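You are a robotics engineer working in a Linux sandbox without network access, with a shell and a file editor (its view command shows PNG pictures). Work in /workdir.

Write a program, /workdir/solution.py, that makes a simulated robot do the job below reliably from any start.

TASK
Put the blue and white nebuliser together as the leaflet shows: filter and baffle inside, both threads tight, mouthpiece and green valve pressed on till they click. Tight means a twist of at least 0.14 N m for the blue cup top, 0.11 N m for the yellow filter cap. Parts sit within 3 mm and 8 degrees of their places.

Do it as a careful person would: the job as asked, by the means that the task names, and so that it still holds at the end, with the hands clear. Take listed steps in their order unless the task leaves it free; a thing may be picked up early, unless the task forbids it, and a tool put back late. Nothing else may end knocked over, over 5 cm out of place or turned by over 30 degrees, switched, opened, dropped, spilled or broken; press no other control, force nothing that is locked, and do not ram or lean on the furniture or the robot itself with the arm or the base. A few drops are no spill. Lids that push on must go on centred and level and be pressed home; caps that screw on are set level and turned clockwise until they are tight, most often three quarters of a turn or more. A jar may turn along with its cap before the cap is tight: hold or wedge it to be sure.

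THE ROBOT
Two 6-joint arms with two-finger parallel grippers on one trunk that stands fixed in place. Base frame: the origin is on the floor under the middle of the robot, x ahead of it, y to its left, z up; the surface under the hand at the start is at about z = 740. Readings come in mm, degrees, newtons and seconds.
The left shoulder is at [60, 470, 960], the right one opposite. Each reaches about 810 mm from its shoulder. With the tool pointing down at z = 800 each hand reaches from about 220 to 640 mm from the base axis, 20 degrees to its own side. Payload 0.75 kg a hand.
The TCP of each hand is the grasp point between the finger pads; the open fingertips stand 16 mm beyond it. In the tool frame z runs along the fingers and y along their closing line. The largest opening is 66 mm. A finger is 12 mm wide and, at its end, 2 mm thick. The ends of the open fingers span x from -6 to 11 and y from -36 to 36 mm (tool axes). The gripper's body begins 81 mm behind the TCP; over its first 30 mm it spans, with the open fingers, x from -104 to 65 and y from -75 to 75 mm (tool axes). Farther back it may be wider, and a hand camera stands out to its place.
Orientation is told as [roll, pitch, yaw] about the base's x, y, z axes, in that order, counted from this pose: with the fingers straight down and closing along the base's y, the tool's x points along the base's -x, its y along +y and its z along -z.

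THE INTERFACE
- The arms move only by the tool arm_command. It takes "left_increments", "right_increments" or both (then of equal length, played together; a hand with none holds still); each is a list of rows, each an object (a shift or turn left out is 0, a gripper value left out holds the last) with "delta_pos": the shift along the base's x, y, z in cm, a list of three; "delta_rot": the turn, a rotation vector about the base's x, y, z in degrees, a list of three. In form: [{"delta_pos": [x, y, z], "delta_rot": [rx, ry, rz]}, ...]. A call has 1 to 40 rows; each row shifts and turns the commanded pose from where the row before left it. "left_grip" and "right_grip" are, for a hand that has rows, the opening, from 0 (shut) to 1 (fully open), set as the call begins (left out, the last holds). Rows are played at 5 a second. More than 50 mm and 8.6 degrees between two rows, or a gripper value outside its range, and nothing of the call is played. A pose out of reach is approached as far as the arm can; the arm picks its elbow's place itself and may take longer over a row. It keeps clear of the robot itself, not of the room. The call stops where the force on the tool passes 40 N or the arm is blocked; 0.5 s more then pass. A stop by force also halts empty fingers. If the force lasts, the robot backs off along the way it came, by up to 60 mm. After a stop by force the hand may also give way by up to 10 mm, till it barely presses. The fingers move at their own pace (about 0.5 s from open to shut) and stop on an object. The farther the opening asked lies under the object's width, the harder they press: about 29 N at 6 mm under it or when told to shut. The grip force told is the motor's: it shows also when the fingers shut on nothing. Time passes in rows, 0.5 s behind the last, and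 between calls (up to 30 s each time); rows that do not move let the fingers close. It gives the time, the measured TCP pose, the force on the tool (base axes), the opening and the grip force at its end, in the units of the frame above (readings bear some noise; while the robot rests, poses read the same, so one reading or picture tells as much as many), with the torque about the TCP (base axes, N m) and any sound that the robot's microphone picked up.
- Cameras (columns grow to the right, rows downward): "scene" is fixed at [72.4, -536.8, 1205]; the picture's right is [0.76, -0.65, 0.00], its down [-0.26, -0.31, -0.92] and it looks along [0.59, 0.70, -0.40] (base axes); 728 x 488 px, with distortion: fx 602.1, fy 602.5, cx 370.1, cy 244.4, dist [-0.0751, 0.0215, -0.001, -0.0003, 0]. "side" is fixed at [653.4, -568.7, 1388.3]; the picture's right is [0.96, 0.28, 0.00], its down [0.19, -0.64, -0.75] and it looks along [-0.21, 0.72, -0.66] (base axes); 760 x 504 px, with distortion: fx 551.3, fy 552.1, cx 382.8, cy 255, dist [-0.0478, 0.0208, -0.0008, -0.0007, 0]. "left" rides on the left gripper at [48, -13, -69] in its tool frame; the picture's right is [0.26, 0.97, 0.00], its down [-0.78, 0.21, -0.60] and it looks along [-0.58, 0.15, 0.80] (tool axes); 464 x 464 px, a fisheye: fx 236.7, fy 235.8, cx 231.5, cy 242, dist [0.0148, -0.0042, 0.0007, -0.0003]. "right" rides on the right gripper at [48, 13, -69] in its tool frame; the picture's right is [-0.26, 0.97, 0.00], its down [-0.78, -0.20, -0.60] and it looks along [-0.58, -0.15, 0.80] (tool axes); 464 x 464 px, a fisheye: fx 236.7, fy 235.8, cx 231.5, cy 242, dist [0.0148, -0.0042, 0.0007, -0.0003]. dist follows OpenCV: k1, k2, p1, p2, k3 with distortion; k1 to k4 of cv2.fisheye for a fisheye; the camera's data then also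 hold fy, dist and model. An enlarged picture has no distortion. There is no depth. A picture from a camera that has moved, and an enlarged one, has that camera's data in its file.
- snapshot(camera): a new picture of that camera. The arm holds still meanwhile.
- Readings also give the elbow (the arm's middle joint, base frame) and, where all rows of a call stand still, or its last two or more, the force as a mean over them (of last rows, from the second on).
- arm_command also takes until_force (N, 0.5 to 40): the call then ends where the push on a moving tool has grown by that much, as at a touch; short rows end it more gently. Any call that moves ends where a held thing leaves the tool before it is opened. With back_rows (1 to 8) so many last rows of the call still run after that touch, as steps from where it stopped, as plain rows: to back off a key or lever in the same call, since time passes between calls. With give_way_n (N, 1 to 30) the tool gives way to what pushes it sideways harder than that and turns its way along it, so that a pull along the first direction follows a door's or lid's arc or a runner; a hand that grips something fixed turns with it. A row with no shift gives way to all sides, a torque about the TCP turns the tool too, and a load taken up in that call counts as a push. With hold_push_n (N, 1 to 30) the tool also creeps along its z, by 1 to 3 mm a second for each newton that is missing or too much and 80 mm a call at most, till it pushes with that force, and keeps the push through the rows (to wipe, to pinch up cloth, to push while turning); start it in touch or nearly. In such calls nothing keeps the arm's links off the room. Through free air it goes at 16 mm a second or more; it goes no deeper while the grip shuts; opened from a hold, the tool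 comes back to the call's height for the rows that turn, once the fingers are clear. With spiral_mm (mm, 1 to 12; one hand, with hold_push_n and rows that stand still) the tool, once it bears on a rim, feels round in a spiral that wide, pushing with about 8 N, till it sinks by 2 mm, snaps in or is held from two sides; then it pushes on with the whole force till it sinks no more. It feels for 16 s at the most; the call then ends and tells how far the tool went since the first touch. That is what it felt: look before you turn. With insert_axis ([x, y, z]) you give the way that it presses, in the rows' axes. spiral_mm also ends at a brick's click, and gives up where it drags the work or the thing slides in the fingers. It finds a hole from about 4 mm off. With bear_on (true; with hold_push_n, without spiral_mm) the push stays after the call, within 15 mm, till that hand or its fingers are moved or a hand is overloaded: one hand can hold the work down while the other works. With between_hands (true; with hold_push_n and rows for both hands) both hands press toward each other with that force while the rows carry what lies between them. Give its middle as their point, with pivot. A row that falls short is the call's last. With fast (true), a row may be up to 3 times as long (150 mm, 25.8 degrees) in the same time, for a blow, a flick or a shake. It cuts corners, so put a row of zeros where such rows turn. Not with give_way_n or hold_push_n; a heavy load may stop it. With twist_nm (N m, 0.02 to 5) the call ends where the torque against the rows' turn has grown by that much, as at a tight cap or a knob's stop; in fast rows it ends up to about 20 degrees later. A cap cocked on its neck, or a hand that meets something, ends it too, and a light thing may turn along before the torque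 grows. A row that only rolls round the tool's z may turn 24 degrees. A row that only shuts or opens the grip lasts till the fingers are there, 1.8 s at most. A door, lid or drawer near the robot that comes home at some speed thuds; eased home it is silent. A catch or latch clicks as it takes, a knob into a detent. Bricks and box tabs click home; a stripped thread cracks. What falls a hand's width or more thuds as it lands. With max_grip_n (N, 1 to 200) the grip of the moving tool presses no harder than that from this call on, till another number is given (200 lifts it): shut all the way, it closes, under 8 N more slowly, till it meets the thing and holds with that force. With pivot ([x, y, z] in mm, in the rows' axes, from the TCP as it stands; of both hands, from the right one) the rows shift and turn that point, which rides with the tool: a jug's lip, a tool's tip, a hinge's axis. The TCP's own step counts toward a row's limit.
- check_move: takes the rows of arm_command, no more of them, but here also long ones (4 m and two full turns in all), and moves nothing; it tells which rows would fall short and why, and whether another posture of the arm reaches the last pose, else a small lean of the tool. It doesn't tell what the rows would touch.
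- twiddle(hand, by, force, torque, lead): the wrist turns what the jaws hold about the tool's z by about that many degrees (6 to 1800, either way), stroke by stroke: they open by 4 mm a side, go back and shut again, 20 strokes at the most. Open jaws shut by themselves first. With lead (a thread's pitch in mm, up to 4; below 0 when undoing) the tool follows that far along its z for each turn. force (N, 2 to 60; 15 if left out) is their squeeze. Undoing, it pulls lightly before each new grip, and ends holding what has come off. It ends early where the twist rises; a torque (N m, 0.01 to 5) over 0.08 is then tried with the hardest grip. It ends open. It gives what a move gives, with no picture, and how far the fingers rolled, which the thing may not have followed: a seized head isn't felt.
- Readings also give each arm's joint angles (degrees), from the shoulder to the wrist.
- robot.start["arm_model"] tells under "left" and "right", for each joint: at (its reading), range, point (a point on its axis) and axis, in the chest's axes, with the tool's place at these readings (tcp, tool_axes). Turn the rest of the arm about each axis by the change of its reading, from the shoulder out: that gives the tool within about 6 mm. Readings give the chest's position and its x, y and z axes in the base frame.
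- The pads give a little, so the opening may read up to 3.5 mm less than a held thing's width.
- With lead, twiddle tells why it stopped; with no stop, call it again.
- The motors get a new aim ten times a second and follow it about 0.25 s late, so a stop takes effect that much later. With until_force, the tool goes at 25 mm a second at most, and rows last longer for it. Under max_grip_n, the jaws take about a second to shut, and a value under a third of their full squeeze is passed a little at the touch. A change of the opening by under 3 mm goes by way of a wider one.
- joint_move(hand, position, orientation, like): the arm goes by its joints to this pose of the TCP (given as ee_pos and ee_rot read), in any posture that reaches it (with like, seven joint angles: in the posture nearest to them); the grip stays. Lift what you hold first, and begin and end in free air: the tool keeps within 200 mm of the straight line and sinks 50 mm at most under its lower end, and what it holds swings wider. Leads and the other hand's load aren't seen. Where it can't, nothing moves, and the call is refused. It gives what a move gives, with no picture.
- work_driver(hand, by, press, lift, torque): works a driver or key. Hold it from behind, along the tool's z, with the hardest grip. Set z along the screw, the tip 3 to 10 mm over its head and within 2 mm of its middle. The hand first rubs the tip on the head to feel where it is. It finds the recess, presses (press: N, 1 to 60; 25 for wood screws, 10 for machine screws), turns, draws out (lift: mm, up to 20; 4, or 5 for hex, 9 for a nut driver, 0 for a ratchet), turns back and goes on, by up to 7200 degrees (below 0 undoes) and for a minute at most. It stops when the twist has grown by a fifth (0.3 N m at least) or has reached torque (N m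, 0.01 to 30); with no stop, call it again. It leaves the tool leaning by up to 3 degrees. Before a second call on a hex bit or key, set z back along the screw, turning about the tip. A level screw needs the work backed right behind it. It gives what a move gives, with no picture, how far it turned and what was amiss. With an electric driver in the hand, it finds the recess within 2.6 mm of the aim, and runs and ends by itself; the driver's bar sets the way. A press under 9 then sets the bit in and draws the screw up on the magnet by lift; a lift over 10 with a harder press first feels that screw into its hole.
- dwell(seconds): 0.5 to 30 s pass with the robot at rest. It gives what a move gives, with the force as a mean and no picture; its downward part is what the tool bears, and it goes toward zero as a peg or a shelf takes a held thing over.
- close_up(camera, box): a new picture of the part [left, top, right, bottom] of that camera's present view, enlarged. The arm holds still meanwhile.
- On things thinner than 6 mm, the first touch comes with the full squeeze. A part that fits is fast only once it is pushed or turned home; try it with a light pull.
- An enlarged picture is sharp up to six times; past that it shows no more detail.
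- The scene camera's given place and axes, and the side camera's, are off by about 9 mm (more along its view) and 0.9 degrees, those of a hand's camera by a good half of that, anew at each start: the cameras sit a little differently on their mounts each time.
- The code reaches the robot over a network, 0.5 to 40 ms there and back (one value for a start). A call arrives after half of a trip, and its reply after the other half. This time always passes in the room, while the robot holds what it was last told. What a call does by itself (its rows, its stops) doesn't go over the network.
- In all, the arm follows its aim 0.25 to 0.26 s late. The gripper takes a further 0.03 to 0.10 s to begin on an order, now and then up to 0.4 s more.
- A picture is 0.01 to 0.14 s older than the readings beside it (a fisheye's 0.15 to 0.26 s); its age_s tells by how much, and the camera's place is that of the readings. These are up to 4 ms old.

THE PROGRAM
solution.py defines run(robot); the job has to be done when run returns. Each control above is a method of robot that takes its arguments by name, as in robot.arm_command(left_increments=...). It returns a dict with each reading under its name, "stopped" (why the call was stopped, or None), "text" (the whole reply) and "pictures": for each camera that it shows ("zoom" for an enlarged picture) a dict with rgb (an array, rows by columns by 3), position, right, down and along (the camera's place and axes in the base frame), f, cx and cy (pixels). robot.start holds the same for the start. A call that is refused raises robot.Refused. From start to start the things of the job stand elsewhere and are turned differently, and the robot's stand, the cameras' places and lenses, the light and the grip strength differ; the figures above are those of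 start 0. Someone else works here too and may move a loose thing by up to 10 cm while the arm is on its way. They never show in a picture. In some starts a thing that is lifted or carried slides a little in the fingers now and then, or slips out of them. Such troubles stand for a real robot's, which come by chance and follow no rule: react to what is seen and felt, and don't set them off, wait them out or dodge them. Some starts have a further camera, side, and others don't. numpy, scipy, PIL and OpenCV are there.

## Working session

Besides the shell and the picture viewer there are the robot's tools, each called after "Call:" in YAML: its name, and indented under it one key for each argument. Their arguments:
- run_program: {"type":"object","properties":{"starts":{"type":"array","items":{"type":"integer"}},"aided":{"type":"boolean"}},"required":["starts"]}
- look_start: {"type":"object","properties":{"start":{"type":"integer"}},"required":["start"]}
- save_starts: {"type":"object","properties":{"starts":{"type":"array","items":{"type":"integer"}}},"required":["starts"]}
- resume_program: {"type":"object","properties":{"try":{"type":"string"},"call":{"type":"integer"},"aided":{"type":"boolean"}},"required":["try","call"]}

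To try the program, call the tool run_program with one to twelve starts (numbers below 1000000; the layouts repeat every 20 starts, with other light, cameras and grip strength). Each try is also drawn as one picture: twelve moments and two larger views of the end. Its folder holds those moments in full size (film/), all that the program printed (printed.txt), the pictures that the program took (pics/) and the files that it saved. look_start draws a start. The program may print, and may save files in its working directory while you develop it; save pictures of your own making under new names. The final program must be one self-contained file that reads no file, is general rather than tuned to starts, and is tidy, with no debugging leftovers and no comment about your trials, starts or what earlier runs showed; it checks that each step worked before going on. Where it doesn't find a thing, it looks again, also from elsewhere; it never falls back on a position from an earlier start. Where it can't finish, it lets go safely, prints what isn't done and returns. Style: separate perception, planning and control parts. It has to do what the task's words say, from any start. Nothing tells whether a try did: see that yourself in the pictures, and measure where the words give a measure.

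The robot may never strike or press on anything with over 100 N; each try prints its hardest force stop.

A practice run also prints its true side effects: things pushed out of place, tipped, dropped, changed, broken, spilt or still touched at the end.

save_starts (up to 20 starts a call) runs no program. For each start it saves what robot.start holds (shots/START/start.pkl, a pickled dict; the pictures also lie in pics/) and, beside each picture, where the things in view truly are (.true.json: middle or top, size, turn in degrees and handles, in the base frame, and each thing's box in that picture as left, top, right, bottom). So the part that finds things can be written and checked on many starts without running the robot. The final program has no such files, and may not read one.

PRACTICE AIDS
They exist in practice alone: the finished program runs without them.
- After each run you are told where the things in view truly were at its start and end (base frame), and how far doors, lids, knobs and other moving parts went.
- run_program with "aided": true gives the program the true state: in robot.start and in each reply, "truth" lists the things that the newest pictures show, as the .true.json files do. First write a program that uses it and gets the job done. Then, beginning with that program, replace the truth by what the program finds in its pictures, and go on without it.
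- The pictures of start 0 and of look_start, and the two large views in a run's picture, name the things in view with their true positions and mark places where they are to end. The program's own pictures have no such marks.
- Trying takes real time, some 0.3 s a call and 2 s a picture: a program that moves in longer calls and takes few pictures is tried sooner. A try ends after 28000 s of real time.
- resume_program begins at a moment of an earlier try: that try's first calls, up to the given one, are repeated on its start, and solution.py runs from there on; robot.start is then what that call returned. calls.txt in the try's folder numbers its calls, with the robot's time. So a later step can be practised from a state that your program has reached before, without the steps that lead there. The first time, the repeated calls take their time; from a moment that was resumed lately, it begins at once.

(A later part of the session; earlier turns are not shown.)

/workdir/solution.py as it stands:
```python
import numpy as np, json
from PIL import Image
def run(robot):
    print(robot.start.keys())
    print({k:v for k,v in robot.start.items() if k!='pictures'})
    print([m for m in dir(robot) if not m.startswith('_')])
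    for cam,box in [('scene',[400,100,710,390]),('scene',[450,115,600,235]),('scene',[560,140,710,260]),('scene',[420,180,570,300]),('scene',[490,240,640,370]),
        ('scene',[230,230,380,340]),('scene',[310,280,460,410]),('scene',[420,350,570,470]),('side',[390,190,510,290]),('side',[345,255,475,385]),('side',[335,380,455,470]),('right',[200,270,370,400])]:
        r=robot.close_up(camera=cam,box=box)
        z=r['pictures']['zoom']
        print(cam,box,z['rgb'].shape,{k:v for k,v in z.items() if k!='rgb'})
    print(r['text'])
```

View /tmp/m0.png

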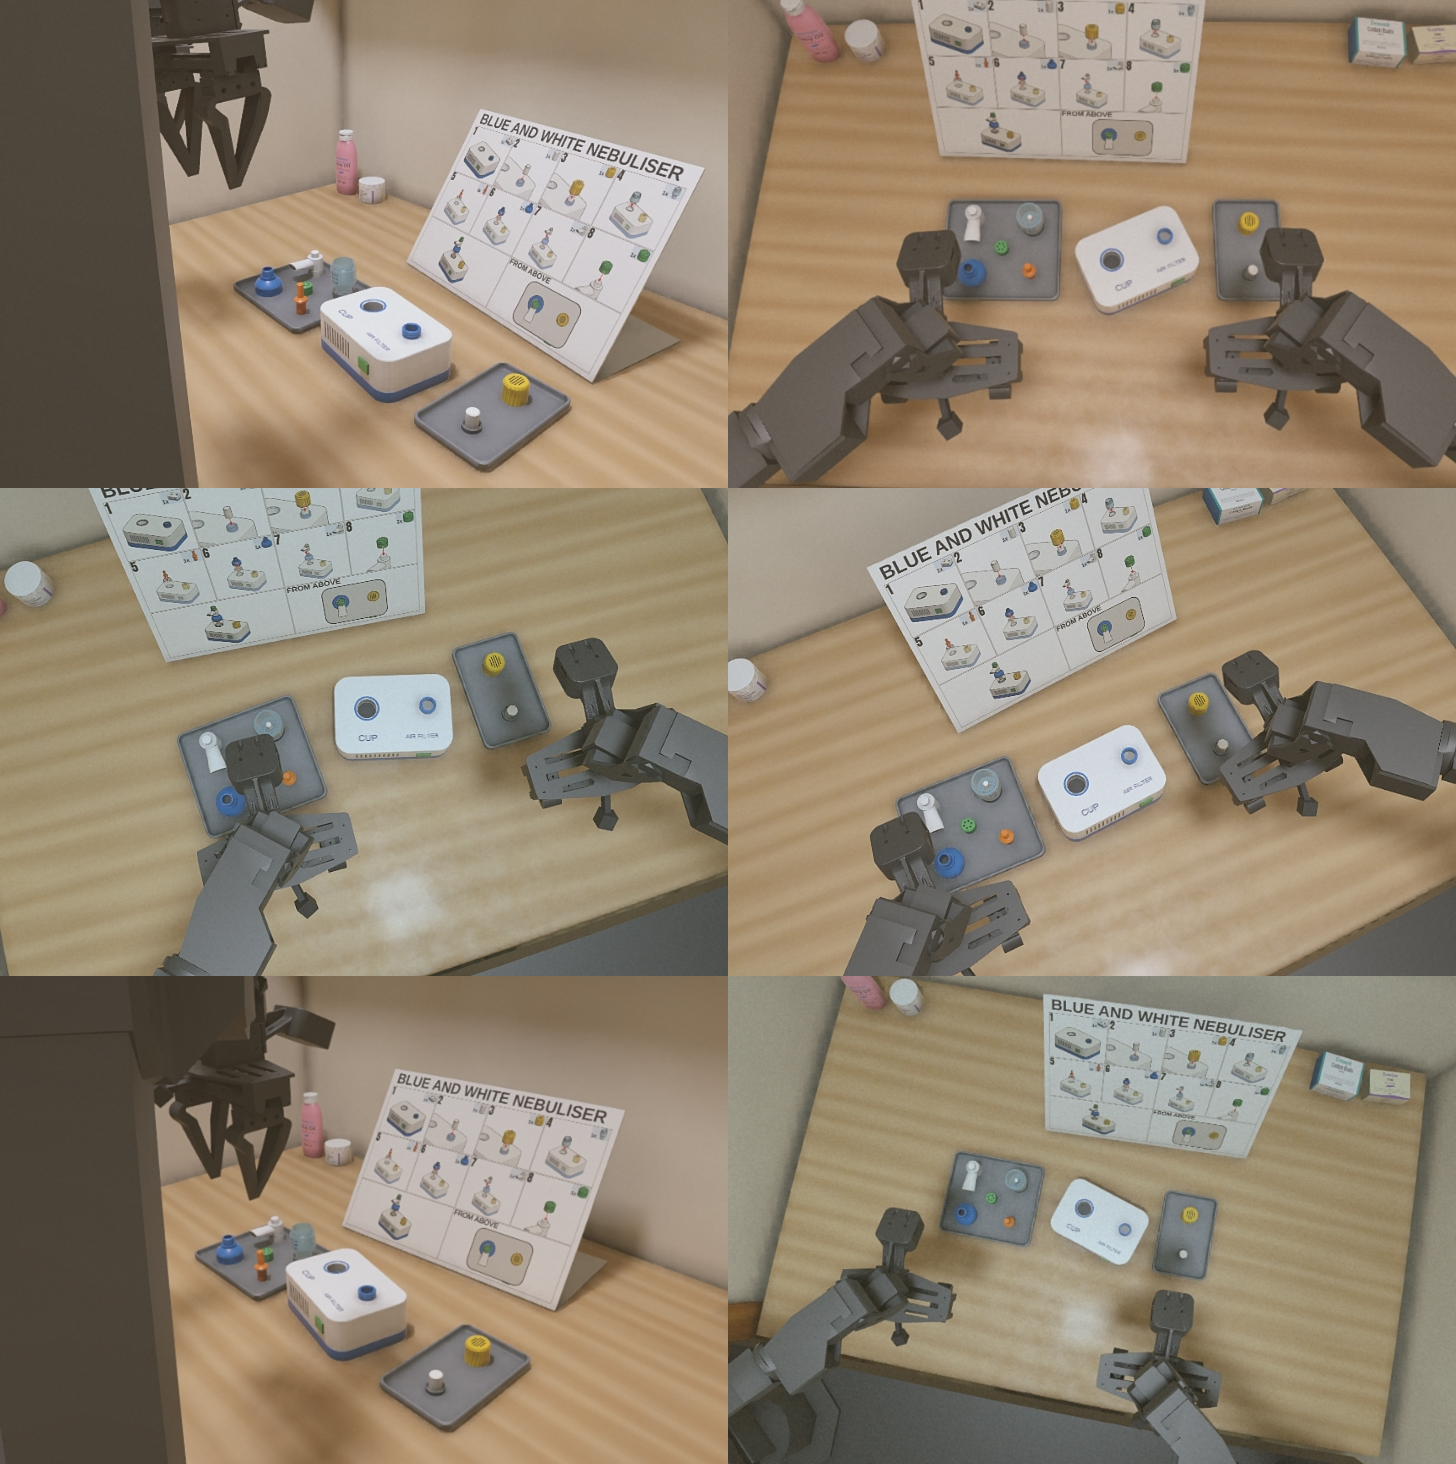

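View /tmp/m6.png

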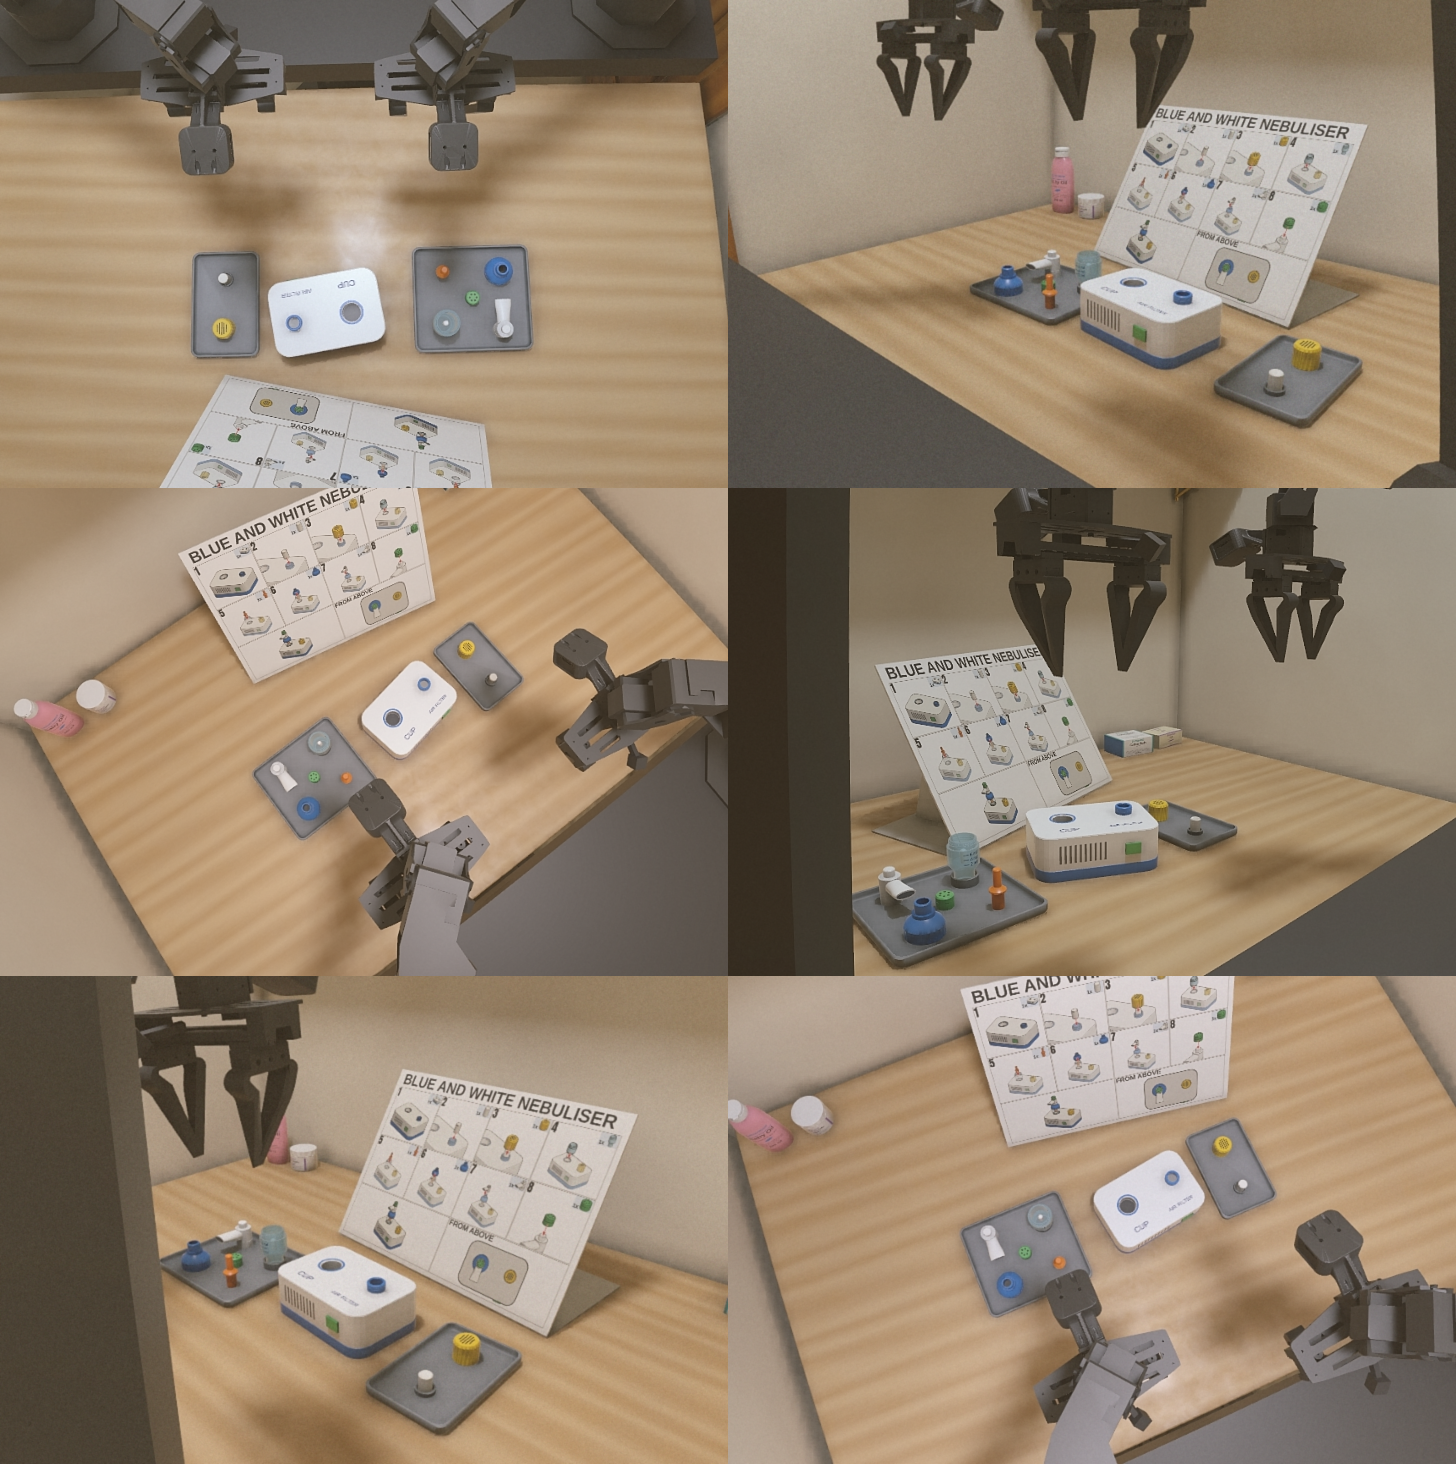

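View /tmp/m12.png

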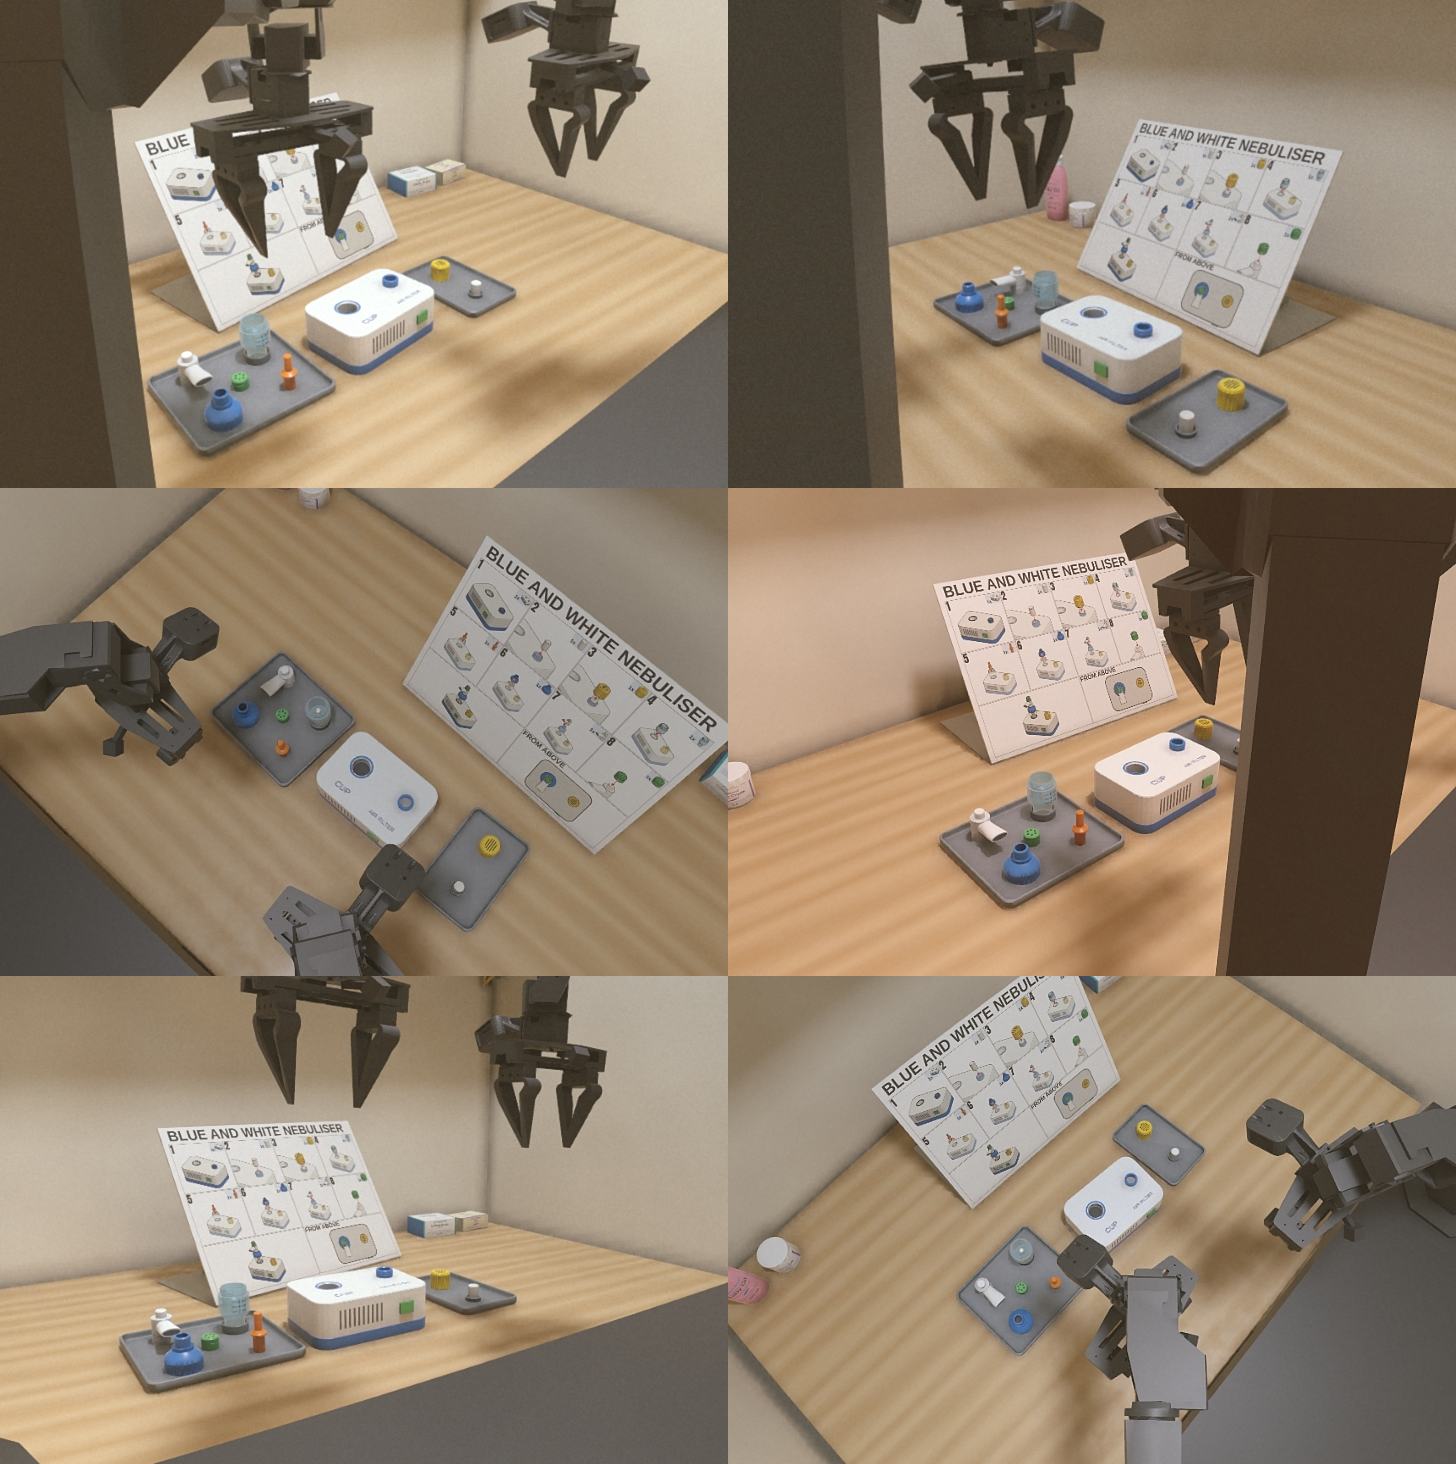

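```bash
mkdir -p /workdir/dev; cd /workdir; cat > dev/exp0.py <<'EOF'
import numpy as np, pickle, os, sys, time
from scipy.spatial.transform import Rotation as Rot
R0=np.diag([-1.,1,-1])
def rotm(rpy): return Rot.from_euler('xyz',rpy,degrees=True).as_matrix()@R0
LOG=[]
class W:
    def __init__(s,robot): s.r=robot; s.last=robot.start; LOG.append(('start',{},robot.start))
    def __getattr__(s,n):
        def f(**k):
            r=getattr(s.r,n)(**k); LOG.append((n,k,r))
            if 'left_ee_pos' in r: s.last=r
            return r
        return f
def rows(dp,dr,step=30,n=None):
    n=n or max(1,int(np.ceil(max(np.linalg.norm(dp)/step,np.linalg.norm(dr)/7))))
    return [{'delta_pos':list(map(float,np.array(dp)/10/n)),'delta_rot':list(map(float,np.array(dr)/n))}]*n
def show(r,h): print(' t',r['t'],r[h+'_ee_pos'],r[h+'_ee_rot'],r[h+'_wrist_force'],r[h+'_torque'],r[h+'_joint angles'],r['stopped'],list(r.get('pictures',{})))
def goto(w,h,p,rpy):
    dp=np.array(p)-w.last[h+'_ee_pos']; dr=Rot.from_matrix(rotm(rpy)@rotm(w.last[h+'_ee_rot']).T).as_rotvec(degrees=True)
    r=w.arm_command(**{h+'_increments':rows(dp,dr)}); print('goto',p,rpy); show(r,h); return r
def run(robot):
    print(os.getcwd(), os.path.exists('/workdir/dev'), os.cpu_count())
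    w=W(robot)
    r=goto(w,'left',[520,10,900],[0,0,0]); print(r['text']); print(r.keys())
    r=w.snapshot(camera='left'); print(r['text']); print(r.keys())
    for d in [[0,0,0]]*2+[[1,0,0]]*8+[[-1,0,0]]*8+[[0,1,0]]*6+[[0,-1,0]]*6+[[0,0,-1]]*6+[[0,0,1]]*6+[[5,0,0],[-5,0,0],[0,5,0],[0,-5,0]]:
        r=w.arm_command(left_increments=rows(d,[0,0,0])); print(d,end=''); show(r,'left')
    goto(w,'left',[520,10,850],[0,0,0]); w.snapshot(camera='left')
    r=w.close_up(camera='left',box=[132,132,332,332]); print(r['text'])
    goto(w,'left',[520,10,900],[0,0,0]);
    goto(w,'left',[530,190,900],[0,0,0]); w.snapshot(camera='left')
    goto(w,'left',[530,190,840],[0,0,0]); w.snapshot(camera='left')
    goto(w,'right',[520,-70,870],[0,0,0]); w.snapshot(camera='right')
    goto(w,'right',[520,-205,870],[0,0,0]); w.snapshot(camera='right')
    goto(w,'right',[505,-205,800],[0,0,0]); w.snapshot(camera='right')
    pickle.dump(LOG,open('log.pkl','wb'))
EOF
cp dev/exp0.py solution.py
```

```text
(no output)
```

Call:
run_program:
  starts: [0]
  aided: true

```text
start 0: the program ran to its end; ended at 46 s after 62 calls; force stops 0; side effects: none; picture: runs/003_start0/film.png
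truly, at the start (base frame, mm): nebuliser compressor middle [524.0, -33.0, 776.0], turned -98.0 degrees; white air filter middle [505.0, -205.0, 756.0], turned -90.0 degrees; medicine cup middle [590.0, 135.0, 775.0], turned -90.0 degrees; orange baffle middle [508.0, 136.0, 769.0], turned -90.0 degrees; yellow filter cap middle [585.0, -205.0, 757.0], turned -90.0 degrees; blue cup top middle [508.0, 229.0, 764.0], turned -90.0 degrees; white mouthpiece middle [585.0, 228.0, 765.0], turned -90.0 degrees; green valve cap middle [550.0, 184.0, 752.0], turned -90.0 degrees; nebuliser parts tray middle [550.0, 184.0, 748.0], turned -90.0 degrees; air filter tray middle [545.0, -205.0, 746.0], turned -90.0 degrees
truly, at the end (base frame, mm): nebuliser compressor middle [469.0, -10.0, 776.0], turned -98.0 degrees; white air filter middle [505.0, -205.0, 756.0], turned -90.0 degrees; medicine cup middle [590.0, 135.0, 775.0], turned -90.0 degrees; orange baffle middle [508.0, 136.0, 769.0], turned -90.0 degrees; yellow filter cap middle [585.0, -205.0, 757.0], turned -90.0 degrees; blue cup top middle [508.0, 229.0, 764.0], turned -90.0 degrees; white mouthpiece middle [585.0, 228.0, 765.0], turned -90.0 degrees; green valve cap middle [550.0, 184.0, 752.0], turned -90.0 degrees; air filter tray middle [545.0, -205.0, 746.0], turned -90.0 degrees; nebuliser parts tray middle [550.0, 184.0, 748.0], turned -90.0 degrees; nebuliser leaflet middle [814.0, -61.0, 873.0], turned -100.0 degrees
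99.7, 44.2] None []
[0, 0, 1] t 30.1 [471.7, 69.4, 928.0] [0.6, 0.5, 0.0] [1.6, -1.6, 0.8] [0.01, 0.05, 0.04] [44.2, 55.3, 0.0, 25.9, 0.0, 99.6, 44.2] None []
[0, 0, 1] t 30.8 [471.3, 69.7, 928.2] [0.7, 0.6, 0.0] [-3.3, 3.9, -1.5] [-0.06, -0.03, 0.02] [44.2, 55.6, 0.0, 25.2, 0.0, 100.1, 44.2] None []
[0, 0, 1] t 31.6 [471.8, 69.3, 932.2] [0.5, 0.4, 0.0] [-3.3, 3.6, -1.7] [-0.07, -0.06, -0.01] [44.2, 55.9, 0.0, 23.8, 0.0, 101.0, 44.2] None []
[0, 0, 1] t 32.3 [471.6, 69.4, 932.1] [0.6, 0.5, 0.0] [-3.9, 3.0, -0.9] [-0.06, -0.05, -0.04] [44.2, 56.0, 0.0, 23.8, 0.0, 101.1, 44.2] None []
[0, 0, 1] t 33.0 [471.5, 69.6, 932.7] [0.6, 0.5, 0.0] [-3.0, 2.6, -0.9] [-0.08, -0.05, 0.01] [44.2, 56.1, 0.0, 23.4, 0.0, 101.4, 44.2] None []
[5, 0, 0] t 33.8 [475.1, 68.1, 936.5] [0.3, 0.2, 0.0] [0.2, 0.0, 0.4] [0.04, 0.06, -0.03] [44.1, 59.6, 0.0, 15.7, -0.1, 105.1, 44.0] None []
[-5, 0, 0] t 34.5 [472.7, 70.3, 924.1] [0.9, 0.9, 0.0] [5.1, -3.9, 0.4] [-0.05, 0.01, -0.02] [44.1, 56.3, 0.0, 24.6, -0.1, 100.4, 44.1] None []
[0, 5, 0] t 35.2 [468.5, 73.8, 917.7] [1.8, 1.8, 0.0] [4.2, -4.3, -1.1] [0.04, 0.06, 0.03] [44.1, 55.0, 0.0, 28.5, -0.1, 99.1, 44.1] None []
[0, -5, 0] t 35.9 [472.5, 69.0, 935.1] [0.3, 0.2, 0.0] [-1.5, 2.4, -0.3] [-0.03, -0.05, 0.01] [44.2, 56.0, 0.0, 23.1, -0.1, 101.3, 44.1] None []
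goto [520, 10, 850] [0, 0, 0]
 t 36.7 [475.8, 64.1, 929.5] [0.1, 0.0, 0.0] [1.1, 0.6, -0.2] [-0.02, 0.06, 0.0] [44.3, 60.9, 0.0, 14.5, -0.1, 104.7, 44.3] None []
2.02 times; it has an f, cx and cy of its own
goto [520, 10, 900] [0, 0, 0]
 t 37.5 [476.0, 63.9, 929.0] [0.1, 0.0, 0.0] [-1.7, 1.6, 0.8] [-0.09, -0.03, 0.0] [44.3, 60.8, 0.0, 14.8, -0.1, 104.5, 44.3] None []
goto [530, 190, 900] [0, 0, 0]
 t 39.0 [526.6, 193.5, 881.6] [1.4, 2.1, 0.4] [3.4, -1.5, -1.7] [0.05, 0.03, -0.02] [30.7, 45.2, 0.0, 54.0, -0.1, 83.3, 31.0] None []
goto [530, 190, 840] [0, 0, 0]
 t 40.0 [533.7, 187.6, 855.4] [-1.1, -1.6, -0.2] [1.6, -1.4, 0.4] [0.03, 0.03, -0.03] [30.8, 45.0, 0.0, 59.6, 0.1, 73.6, 30.5] None []
goto [520, -70, 870] [0, 0, 0]
 t 42.9 [499.7, -74.7, 876.2] [-0.2, 0.7, -0.4] [-3.3, -2.9, 0.2] [0.06, 0.0, 0.0] [41.8, 64.3, 0.0, 18.1, 0.3, 98.2, 42.2] None []
goto [520, -205, 870] [0, 0, 0]
 t 44.4 [521.7, -207.2, 862.5] [0.0, 1.0, 0.0] [5.6, 2.6, -1.3] [-0.09, 0.05, -0.01] [29.5, 42.1, 0.0, 63.5, 0.5, 75.3, 29.3] None []
goto [505, -205, 800] [0, 0, 0]
 t 45.6 [506.2, -204.0, 814.0] [0.7, -1.3, 0.3] [1.9, 0.8, 1.0] [-0.02, 0.1, -0.01] [30.8, 41.8, 0.0, 74.0, 0.0, 62.8, 30.5] None []
```

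```bash
cd /workdir; ls runs/003_start0 runs/003_start0/pics; head -c 6000 runs/003_start0/printed.txt; python3 - <<'EOF'
import pickle
L=pickle.load(open('runs/003_start0/log.pkl','rb'))
for n,k,r in L:
    if 'truth' in r and r['truth']:
        print(n,r.get('t'),[(t['name'][-10:],t['centre']) for t in r['truth'] if 'compr' in t['name']])
EOF
```

```text
runs/003_start0:
calls.txt
film
film.png
log.pkl
pics
printed.txt
solution.py

runs/003_start0/pics:
000_left.json
000_left.png
000_right.json
000_right.png
000_scene.json
000_scene.png
000_side.json
000_side.png
002_left.json
002_left.png
057_left.json
057_left.png
058_zoom.json
058_zoom.png
061_left.json
061_left.png
063_left.json
063_left.png
066_right.json
066_right.png
068_right.json
068_right.png
070_right.json
070_right.png
/workdir/runs/003_start0 True 2
goto [520, 10, 900] [0, 0, 0]
 t 2.3 [476.3, 67.7, 942.1] [-0.2, -0.2, -0.1] [0.1, 0.4, 0.7] [-0.05, 0.02, -0.01] [44.0, 60.4, 0.0, 13.0, 0.0, 106.3, 43.9] None []
t: 2.3
left_ee_pos: [476.3, 67.7, 942.1]
left_ee_rot: [-0.2, -0.2, -0.1]
left_wrist_force: [0.1, 0.4, 0.7]
left_torque: [-0.05, 0.02, -0.01]
left_gripper_width: 65.9
left_grip_force: 0.1
left_joint angles: [44.0, 60.4, 0.0, 13.0, 0.0, 106.3, 43.9]
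left_elbow: [268.9, 267.9, 1055.7]
left hand out of reach, approached as far as the arm can: row 8 (row 8: the arm is stretched; short by 24.0 mm and 0.0 degrees)
right_ee_pos: [270.4, -99.9, 1076.8]
right_ee_rot: [-0.6, 0.6, 0.3]
right_wrist_force: [-0.5, -2.0, -2.1]
right_torque: [0.08, -0.01, -0.01]
right_gripper_width: 65.9
right_grip_force: 0.0
right_joint angles: [60.3, 14.2, 0.0, 68.1, 0.2, 98.6, 59.9]
right_elbow: [125.0, -356.2, 1235.9]
left joints allow a turn about the tool's z of: [220.0, -130.0]
chest position: [0.1, -0.1, 959.9]
chest axes: [[1.0, 0.0, 0.0], [0.0, 1.0, 0.0], [0.0, 0.0, 1.0]]
dict_keys(['stopped', 'text', 't', 'left_ee_pos', 'left_ee_rot', 'left_wrist_force', 'left_torque', 'left_gripper_width', 'left_grip_force', 'left_joint angles', 'left_elbow', 'left hand out of reach, approached as far as the arm can', 'right_ee_pos', 'right_ee_rot', 'right_wrist_force', 'right_torque', 'right_gripper_width', 'right_grip_force', 'right_joint angles', 'right_elbow', "left joints allow a turn about the tool's z of", 'chest position', 'chest axes', 'truth', 'pictures'])
taken
dict_keys(['stopped', 'text', 'taken', 'truth', 'pictures'])
[0, 0, 0] t 3.0 [476.0, 68.1, 941.0] [-0.1, -0.1, -0.1] [1.2, -0.1, 0.1] [0.03, -0.02, 0.01] [44.0, 60.4, 0.0, 13.1, 0.0, 106.3, 43.9] None []
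[0, 0, 0] t 3.7 [475.9, 68.1, 940.8] [-0.1, -0.1, -0.1] [0.2, 0.3, 0.9] [-0.03, 0.03, -0.02] [44.0, 60.5, 0.0, 13.2, 0.0, 106.3, 43.9] None []
[1, 0, 0] t 4.4 [474.8, 68.8, 935.7] [0.6, 0.6, -0.1] [-1.4, 1.6, 0.3] [-0.06, -0.02, -0.04] [44.0, 60.8, 0.0, 13.6, 0.0, 106.5, 43.9] None []
[1, 0, 0] t 5.2 [475.5, 68.2, 937.5] [0.2, 0.2, -0.1] [-0.7, 0.3, 0.0] [-0.06, -0.03, 0.0] [44.0, 60.9, 0.0, 13.0, 0.0, 106.4, 43.9] None []
[1, 0, 0] t 5.9 [475.6, 68.2, 936.5] [0.3, 0.3, -0.1] [-1.3, -0.4, 1.0] [-0.06, -0.05, 0.0] [44.0, 61.4, 0.0, 12.2, 0.0, 106.9, 43.9] None []
[1, 0, 0] t 6.6 [475.8, 68.0, 936.7] [0.3, 0.2, -0.1] [-1.2, 0.9, 1.4] [-0.05, -0.09, 0.02] [44.0, 61.3, 0.0, 12.4, 0.0, 106.7, 43.9] None []
[1, 0, 0] t 7.3 [475.8, 68.0, 936.7] [0.3, 0.2, -0.1] [-1.2, 0.8, 1.3] [-0.04, -0.03, -0.03] [44.0, 61.3, 0.0, 12.3, 0.0, 106.8, 43.9] None []
[1, 0, 0] t 8.0 [476.0, 67.8, 936.0] [0.2, 0.2, -0.1] [-0.7, 0.8, 1.5] [-0.05, -0.06, -0.04] [44.0, 61.4, 0.0, 12.3, 0.0, 106.7, 43.9] None []
[1, 0, 0] t 8.7 [476.1, 67.7, 936.0] [0.2, 0.2, -0.1] [0.1, 0.3, 1.3] [-0.08, -0.05, 0.02] [44.0, 61.4, 0.0, 12.2, 0.0, 106.7, 43.9] None []
[1, 0, 0] t 9.5 [476.1, 67.8, 936.1] [0.2, 0.2, -0.1] [-0.5, 0.3, 0.9] [-0.06, -0.04, -0.04] [44.0, 61.4, 0.0, 12.2, 0.0, 106.7, 43.9] None []
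[-1, 0, 0] t 10.2 [476.2, 67.8, 936.0] [0.2, 0.2, -0.1] [0.9, 0.8, 0.8] [-0.08, -0.06, -0.01] [44.0, 61.4, 0.0, 12.1, 0.0, 106.7, 43.9] None []
[-1, 0, 0] t 10.9 [476.2, 67.8, 935.8] [0.2, 0.2, -0.1] [-0.9, 0.3, 0.6] [-0.06, -0.08, 0.0] [44.0, 61.4, 0.0, 12.2, 0.0, 106.7, 43.9] None []
[-1, 0, 0] t 11.6 [476.2, 67.8, 935.8] [0.2, 0.2, -0.1] [0.1, 0.4, -0.2] [0.0, -0.04, -0.06] [44.0, 61.7, 0.0, 11.8, 0.0, 106.9, 43.9] None []
[-1, 0, 0] t 12.3 [476.2, 67.8, 935.7] [0.2, 0.2, -0.1] [-0.3, 0.6, -0.5] [-0.03, -0.02, -0.01] [44.0, 61.7, 0.0, 11.8, 0.0, 106.9, 43.9] None []
[-1, 0, 0] t 13.1 [475.4, 68.6, 931.0] [0.7, 0.7, -0.1] [0.4, 0.9, -0.7] [0.04, 0.06, -0.03] [44.0, 62.3, 0.0, 11.5, 0.0, 107.3, 43.9] None []
[-1, 0, 0] t 13.8 [475.3, 68.7, 930.5] [0.8, 0.8, -0.1] [0.5, 0.4, -0.9] [0.03, 0.07, -0.02] [44.0, 62.3, 0.0, 11.6, 0.0, 107.3, 43.9] None []
[-1, 0, 0] t 14.5 [473.3, 70.2, 920.5] [1.5, 1.5, 0.0] [3.6, -2.8, -0.2] [-0.04, 0.03, 0.01] [44.1, 59.1, 0.0, 19.9, 0.0, 103.2, 44.0] None []
[-1, 0, 0] t 15.3 [473.7, 69.3, 924.2] [0.9, 0.9, 0.0] [4.4, -4.4, 0.5] [-0.02, 0.0, 0.01] [44.1, 57.7, 0.0, 22.0, 0.0, 101.6, 44.0] None []
[0, 1, 0] t 16.0 [473.3, 69.7, 923.0] [1.1, 1.1, 0.0] [4.7, -4.8, -0.3] [0.0, -0.01, -0.02] [44.1, 57.6, 0.0, 22.3, 0.0, 101.6, 44.0] None []
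[0, 1, 0] t 16.7 [472.4, 70.6, 921.2] [1.4, 1.4, 0.0] [5.3, -5.7, -1.0] [0.06, 0.08, 0.02] [44.1, 57.3, 0.0, 23.3, 0.0, 101.3, 44.0] None []
[0, 1, 0] t 17.4 [471.6, 71.2, 921.5] [1.4, 1.3, 0.0] [6.6, -6.2, 0.2] [0.03, 0.07, 0.02] [44.1, 56.6, 0.0, 24.7, 0.0, 100.7, 44.0] None []
[0, 1, 0] t 18.2 [470.9, 71.7, 922.2] [1.4, 1.4, 0.0] [6.5, -6.9, 0.9] [0.04, 0.1, 0.01] [44.1, 56.1, 0.0, 25.6, 0.0, 100.3, 44.0] None []
[0, 1, 0] t 18.9 [470.4, 72.2, 921.9] [1.4, 1.3, 0.0] [6.4, -5.7, -0.2] [0.06, 0.04, 0.0] [44.1, 55.4, 0.0, 26.8, 0.0, 99.6, 44.0] None []
[0, 1, 0] t 19.6 [470.0, 72.9, 922.6] [1.3, 1.3, 0.0] [5.8, -6.0, 0.3] [0.04, 0.08, 0.0] [44.1, 55.0, 0.0, 27.5, 0.0, 99.4, 44.0] None []
[0, -1, 0] t 20.4 [470.3, 72.7, 922.7] [1.3, 1.2, 0.0] [4.2, -3.6, 0.2] [0.02, 0.05, 0.03] [44.1, 55.0, 0.0, 27.4, 0.0, 99.3, 44.0] None []
[0, -1, 0] t 21.1 [470.4, 72.6, 923.0] [1.3, 1.2, 0.0] [2.3, -0.8, -1.3] [-0.05, 0.03, -0.01] [44.1, 55.1, 0.0, 27.3, 0.0, 99.4, 44.0] None []
[0, -1, 0] t 21.9 [471.3, 72.0, 927.3] [1.0, 1.0, 0.0] [-2.4, 1.6, -0.8] [-0.08, -0.04, 0.0] [44.1, 55.5, 0.0, 25.7, 0.0, 100.3, 44.0] None []
[0, -1, 0] t 22.7 [471.3, 72.0, 927.8] [1.0, 1.0, 0.0] [-1.5, 1.7, -0.9] [-0.07, -0.06, 0.01] [44.1, 55.5, 0.0, 25.6, 0.0, 100.3, 44.0] None []
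[0, -1, 0] t 23.4 [472.0, 70.6, 932.0] [0.7, 0.6, 0.0] [-2.3, 3.4, -0.9] [-0.09, -0.04, -0.01] [44.1, 55.9, 0.0, 24.0, 0.0, 101.1, 44.0] None []
[0, -1, 0] t 24.1 [472.5, 69.2, 935.9] [0.4, 0.3, 0.0] [-2.8, 2.9, -1.2] [-0.06, -0.07, -0.06] [44.2, 56.4, 0.0, 22.3, 0.0, 101.9, 44.1] None []
[0, 0, -1] t 24.8 [471.8, 69.5, 934.5] [0.5, 0.4, 0.0] [0.6, 0.3, 1.7] [0.07, 0.06, -0.02] [44.2, 55.8, 0.0, 23.7, 0.0start 0.0 [('compressor', [524.0, -33.0, 776.0])]
arm_command 2.3 [('compressor', [524.0, -33.0, 776.0])]
snapshot None [('compressor', [524.0, -33.0, 776.0])]
arm_command 3.0 [('compressor', [524.0, -33.0, 776.0])]
arm_command 3.7 [('compressor', [524.0, -33.0, 776.0])]
arm_command 4.4 [('compressor', [524.0, -33.0, 776.0])]
arm_command 5.2 [('compressor', [524.0, -33.0, 776.0])]
arm_command 5.9 [('compressor', [524.0, -33.0, 776.0])]
arm_command 6.6 [('compressor', [524.0, -33.0, 776.0])]
arm_command 7.3 [('compressor', [524.0, -33.0, 776.0])]
arm_command 8.0 [('compressor', [524.0, -33.0, 776.0])]
arm_command 8.7 [('compressor', [524.0, -33.0, 776.0])]
arm_command 9.5 [('compressor', [524.0, -33.0, 776.0])]
arm_command 10.2 [('compressor', [524.0, -33.0, 776.0])]
arm_command 10.9 [('compressor', [524.0, -33.0, 776.0])]
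arm_command 11.6 [('compressor', [524.0, -33.0, 776.0])]
arm_command 12.3 [('compressor', [524.0, -33.0, 776.0])]
arm_command 13.1 [('compressor', [524.0, -33.0, 776.0])]
arm_command 13.8 [('compressor', [524.0, -33.0, 776.0])]
arm_command 14.5 [('compressor', [524.0, -33.0, 776.0])]
arm_command 15.3 [('compressor', [524.0, -33.0, 776.0])]
arm_command 16.0 [('compressor', [524.0, -33.0, 776.0])]
arm_command 16.7 [('compressor', [524.0, -33.0, 776.0])]
arm_command 17.4 [('compressor', [524.0, -33.0, 776.0])]
arm_command 18.2 [('compressor', [524.0, -33.0, 776.0])]
arm_command 18.9 [('compressor', [524.0, -33.0, 776.0])]
arm_command 19.6 [('compressor', [524.0, -33.0, 776.0])]
arm_command 20.4 [('compressor', [524.0, -33.0, 776.0])]
arm_command 21.1 [('compressor', [524.0, -33.0, 776.0])]
arm_command 21.9 [('compressor', [524.0, -33.0, 776.0])]
arm_command 22.7 [('compressor', [524.0, -33.0, 776.0])]
arm_command 23.4 [('compressor', [524.0, -33.0, 776.0])]
arm_command 24.1 [('compressor', [524.0, -33.0, 776.0])]
arm_command 24.8 [('compressor', [524.0, -33.0, 776.0])]
arm_command 25.6 [('compressor', [524.0, -33.0, 776.0])]
arm_command 26.3 [('compressor', [524.0, -33.0, 776.0])]
arm_command 27.0 [('compressor', [524.0, -33.0, 776.0])]
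arm_command 27.7 [('compressor', [524.0, -33.0, 776.0])]
arm_command 28.6 [('compressor', [524.0, -33.0, 776.0])]
arm_command 29.3 [('compressor', [524.0, -33.0, 776.0])]
arm_command 30.1 [('compressor', [524.0, -33.0, 776.0])]
arm_command 30.8 [('compressor', [524.0, -33.0, 776.0])]
arm_command 31.6 [('compressor', [524.0, -33.0, 776.0])]
arm_command 32.3 [('compressor', [524.0, -33.0, 776.0])]
arm_command 33.0 [('compressor', [524.0, -33.0, 776.0])]
arm_command 33.8 [('compressor', [524.0, -33.0, 776.0])]
arm_command 34.5 [('compressor', [524.0, -33.0, 776.0])]
arm_command 35.2 [('compressor', [524.0, -33.0, 776.0])]
arm_command 35.9 [('compressor', [524.0, -33.0, 776.0])]
arm_command 36.7 [('compressor', [524.0, -33.0, 776.0])]
snapshot None [('compressor', [524.0, -33.0, 776.0])]
close_up None [('compressor', [524.0, -33.0, 776.0])]
arm_command 37.5 [('compressor', [524.0, -33.0, 776.0])]
arm_command 39.0 [('compressor', [524.0, -33.0, 776.0])]
snapshot None [('compressor', [524.0, -33.0, 776.0])]
arm_command 40.0 [('compressor', [524.0, -33.0, 776.0])]
snapshot None [('compressor', [524.0, -33.0, 776.0])]
arm_command 42.9 [('compressor', [503.0, -24.0, 777.0])]
snapshot None [('compressor', [503.0, -24.0, 777.0])]
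arm_command 44.4 [('compressor', [469.0, -10.0, 776.0])]
snapshot None [('compressor', [469.0, -10.0, 776.0])]
arm_command 45.6 [('compressor', [469.0, -10.0, 776.0])]
snapshot None [('compressor', [469.0, -10.0, 776.0])]
```

View /workdir/runs/003_start0/film.png

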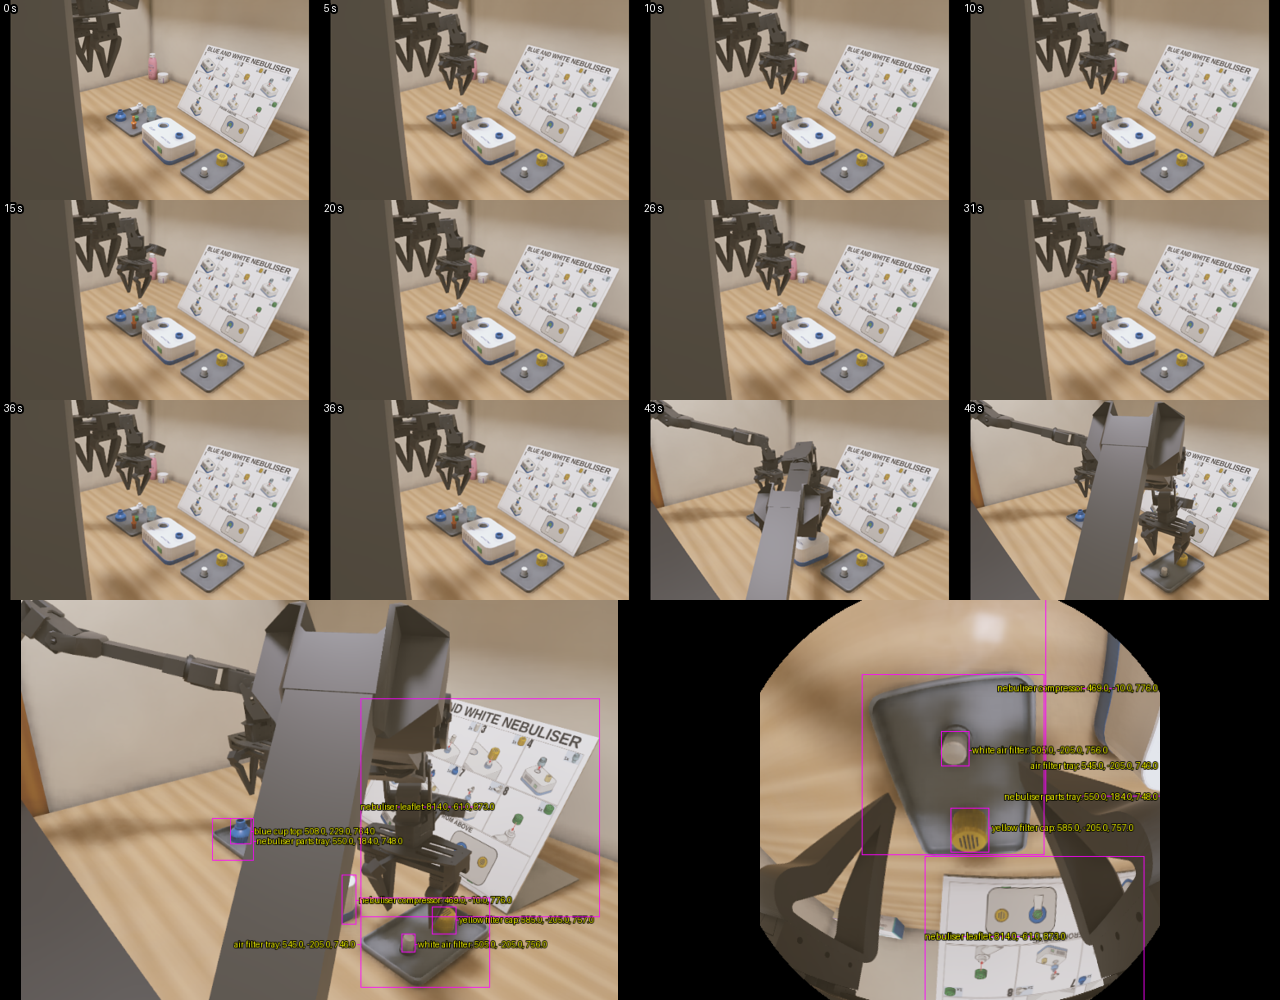

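```bash
cd /workdir; cat > dev/mont.py <<'EOF'
import sys
from PIL import Image, ImageDraw
out=sys.argv[1]; cols=int(sys.argv[2]); fs=sys.argv[3:]
ims=[Image.open(f).convert('RGB') for f in fs]
w=max(i.width for i in ims); h=max(i.height for i in ims)
W=Image.new('RGB',(w*cols,h*((len(ims)+cols-1)//cols)))
for j,i in enumerate(ims):
    ImageDraw.Draw(i).text((2,2),fs[j].split('/')[-1],fill=(255,0,0))
    W.paste(i,((j%cols)*w,(j//cols)*h))
W.save(out)
EOF
cd runs/003_start0/pics; python3 ../../../dev/mont.py /tmp/a.png 3 058_zoom.png 061_left.png 063_left.png 066_right.png 068_right.png 070_right.png; cat 058_zoom.json
```

```text
{"position": [428.3, 50.8, 998.8], "right": [-0.2554, 0.9668, 0.001], "down": [0.7772, 0.2047, 0.5951], "along": [0.5751, 0.1528, -0.8036], "f": 477.6, "cx": 230.5, "cy": 257.9, "age_s": 0.177}
```

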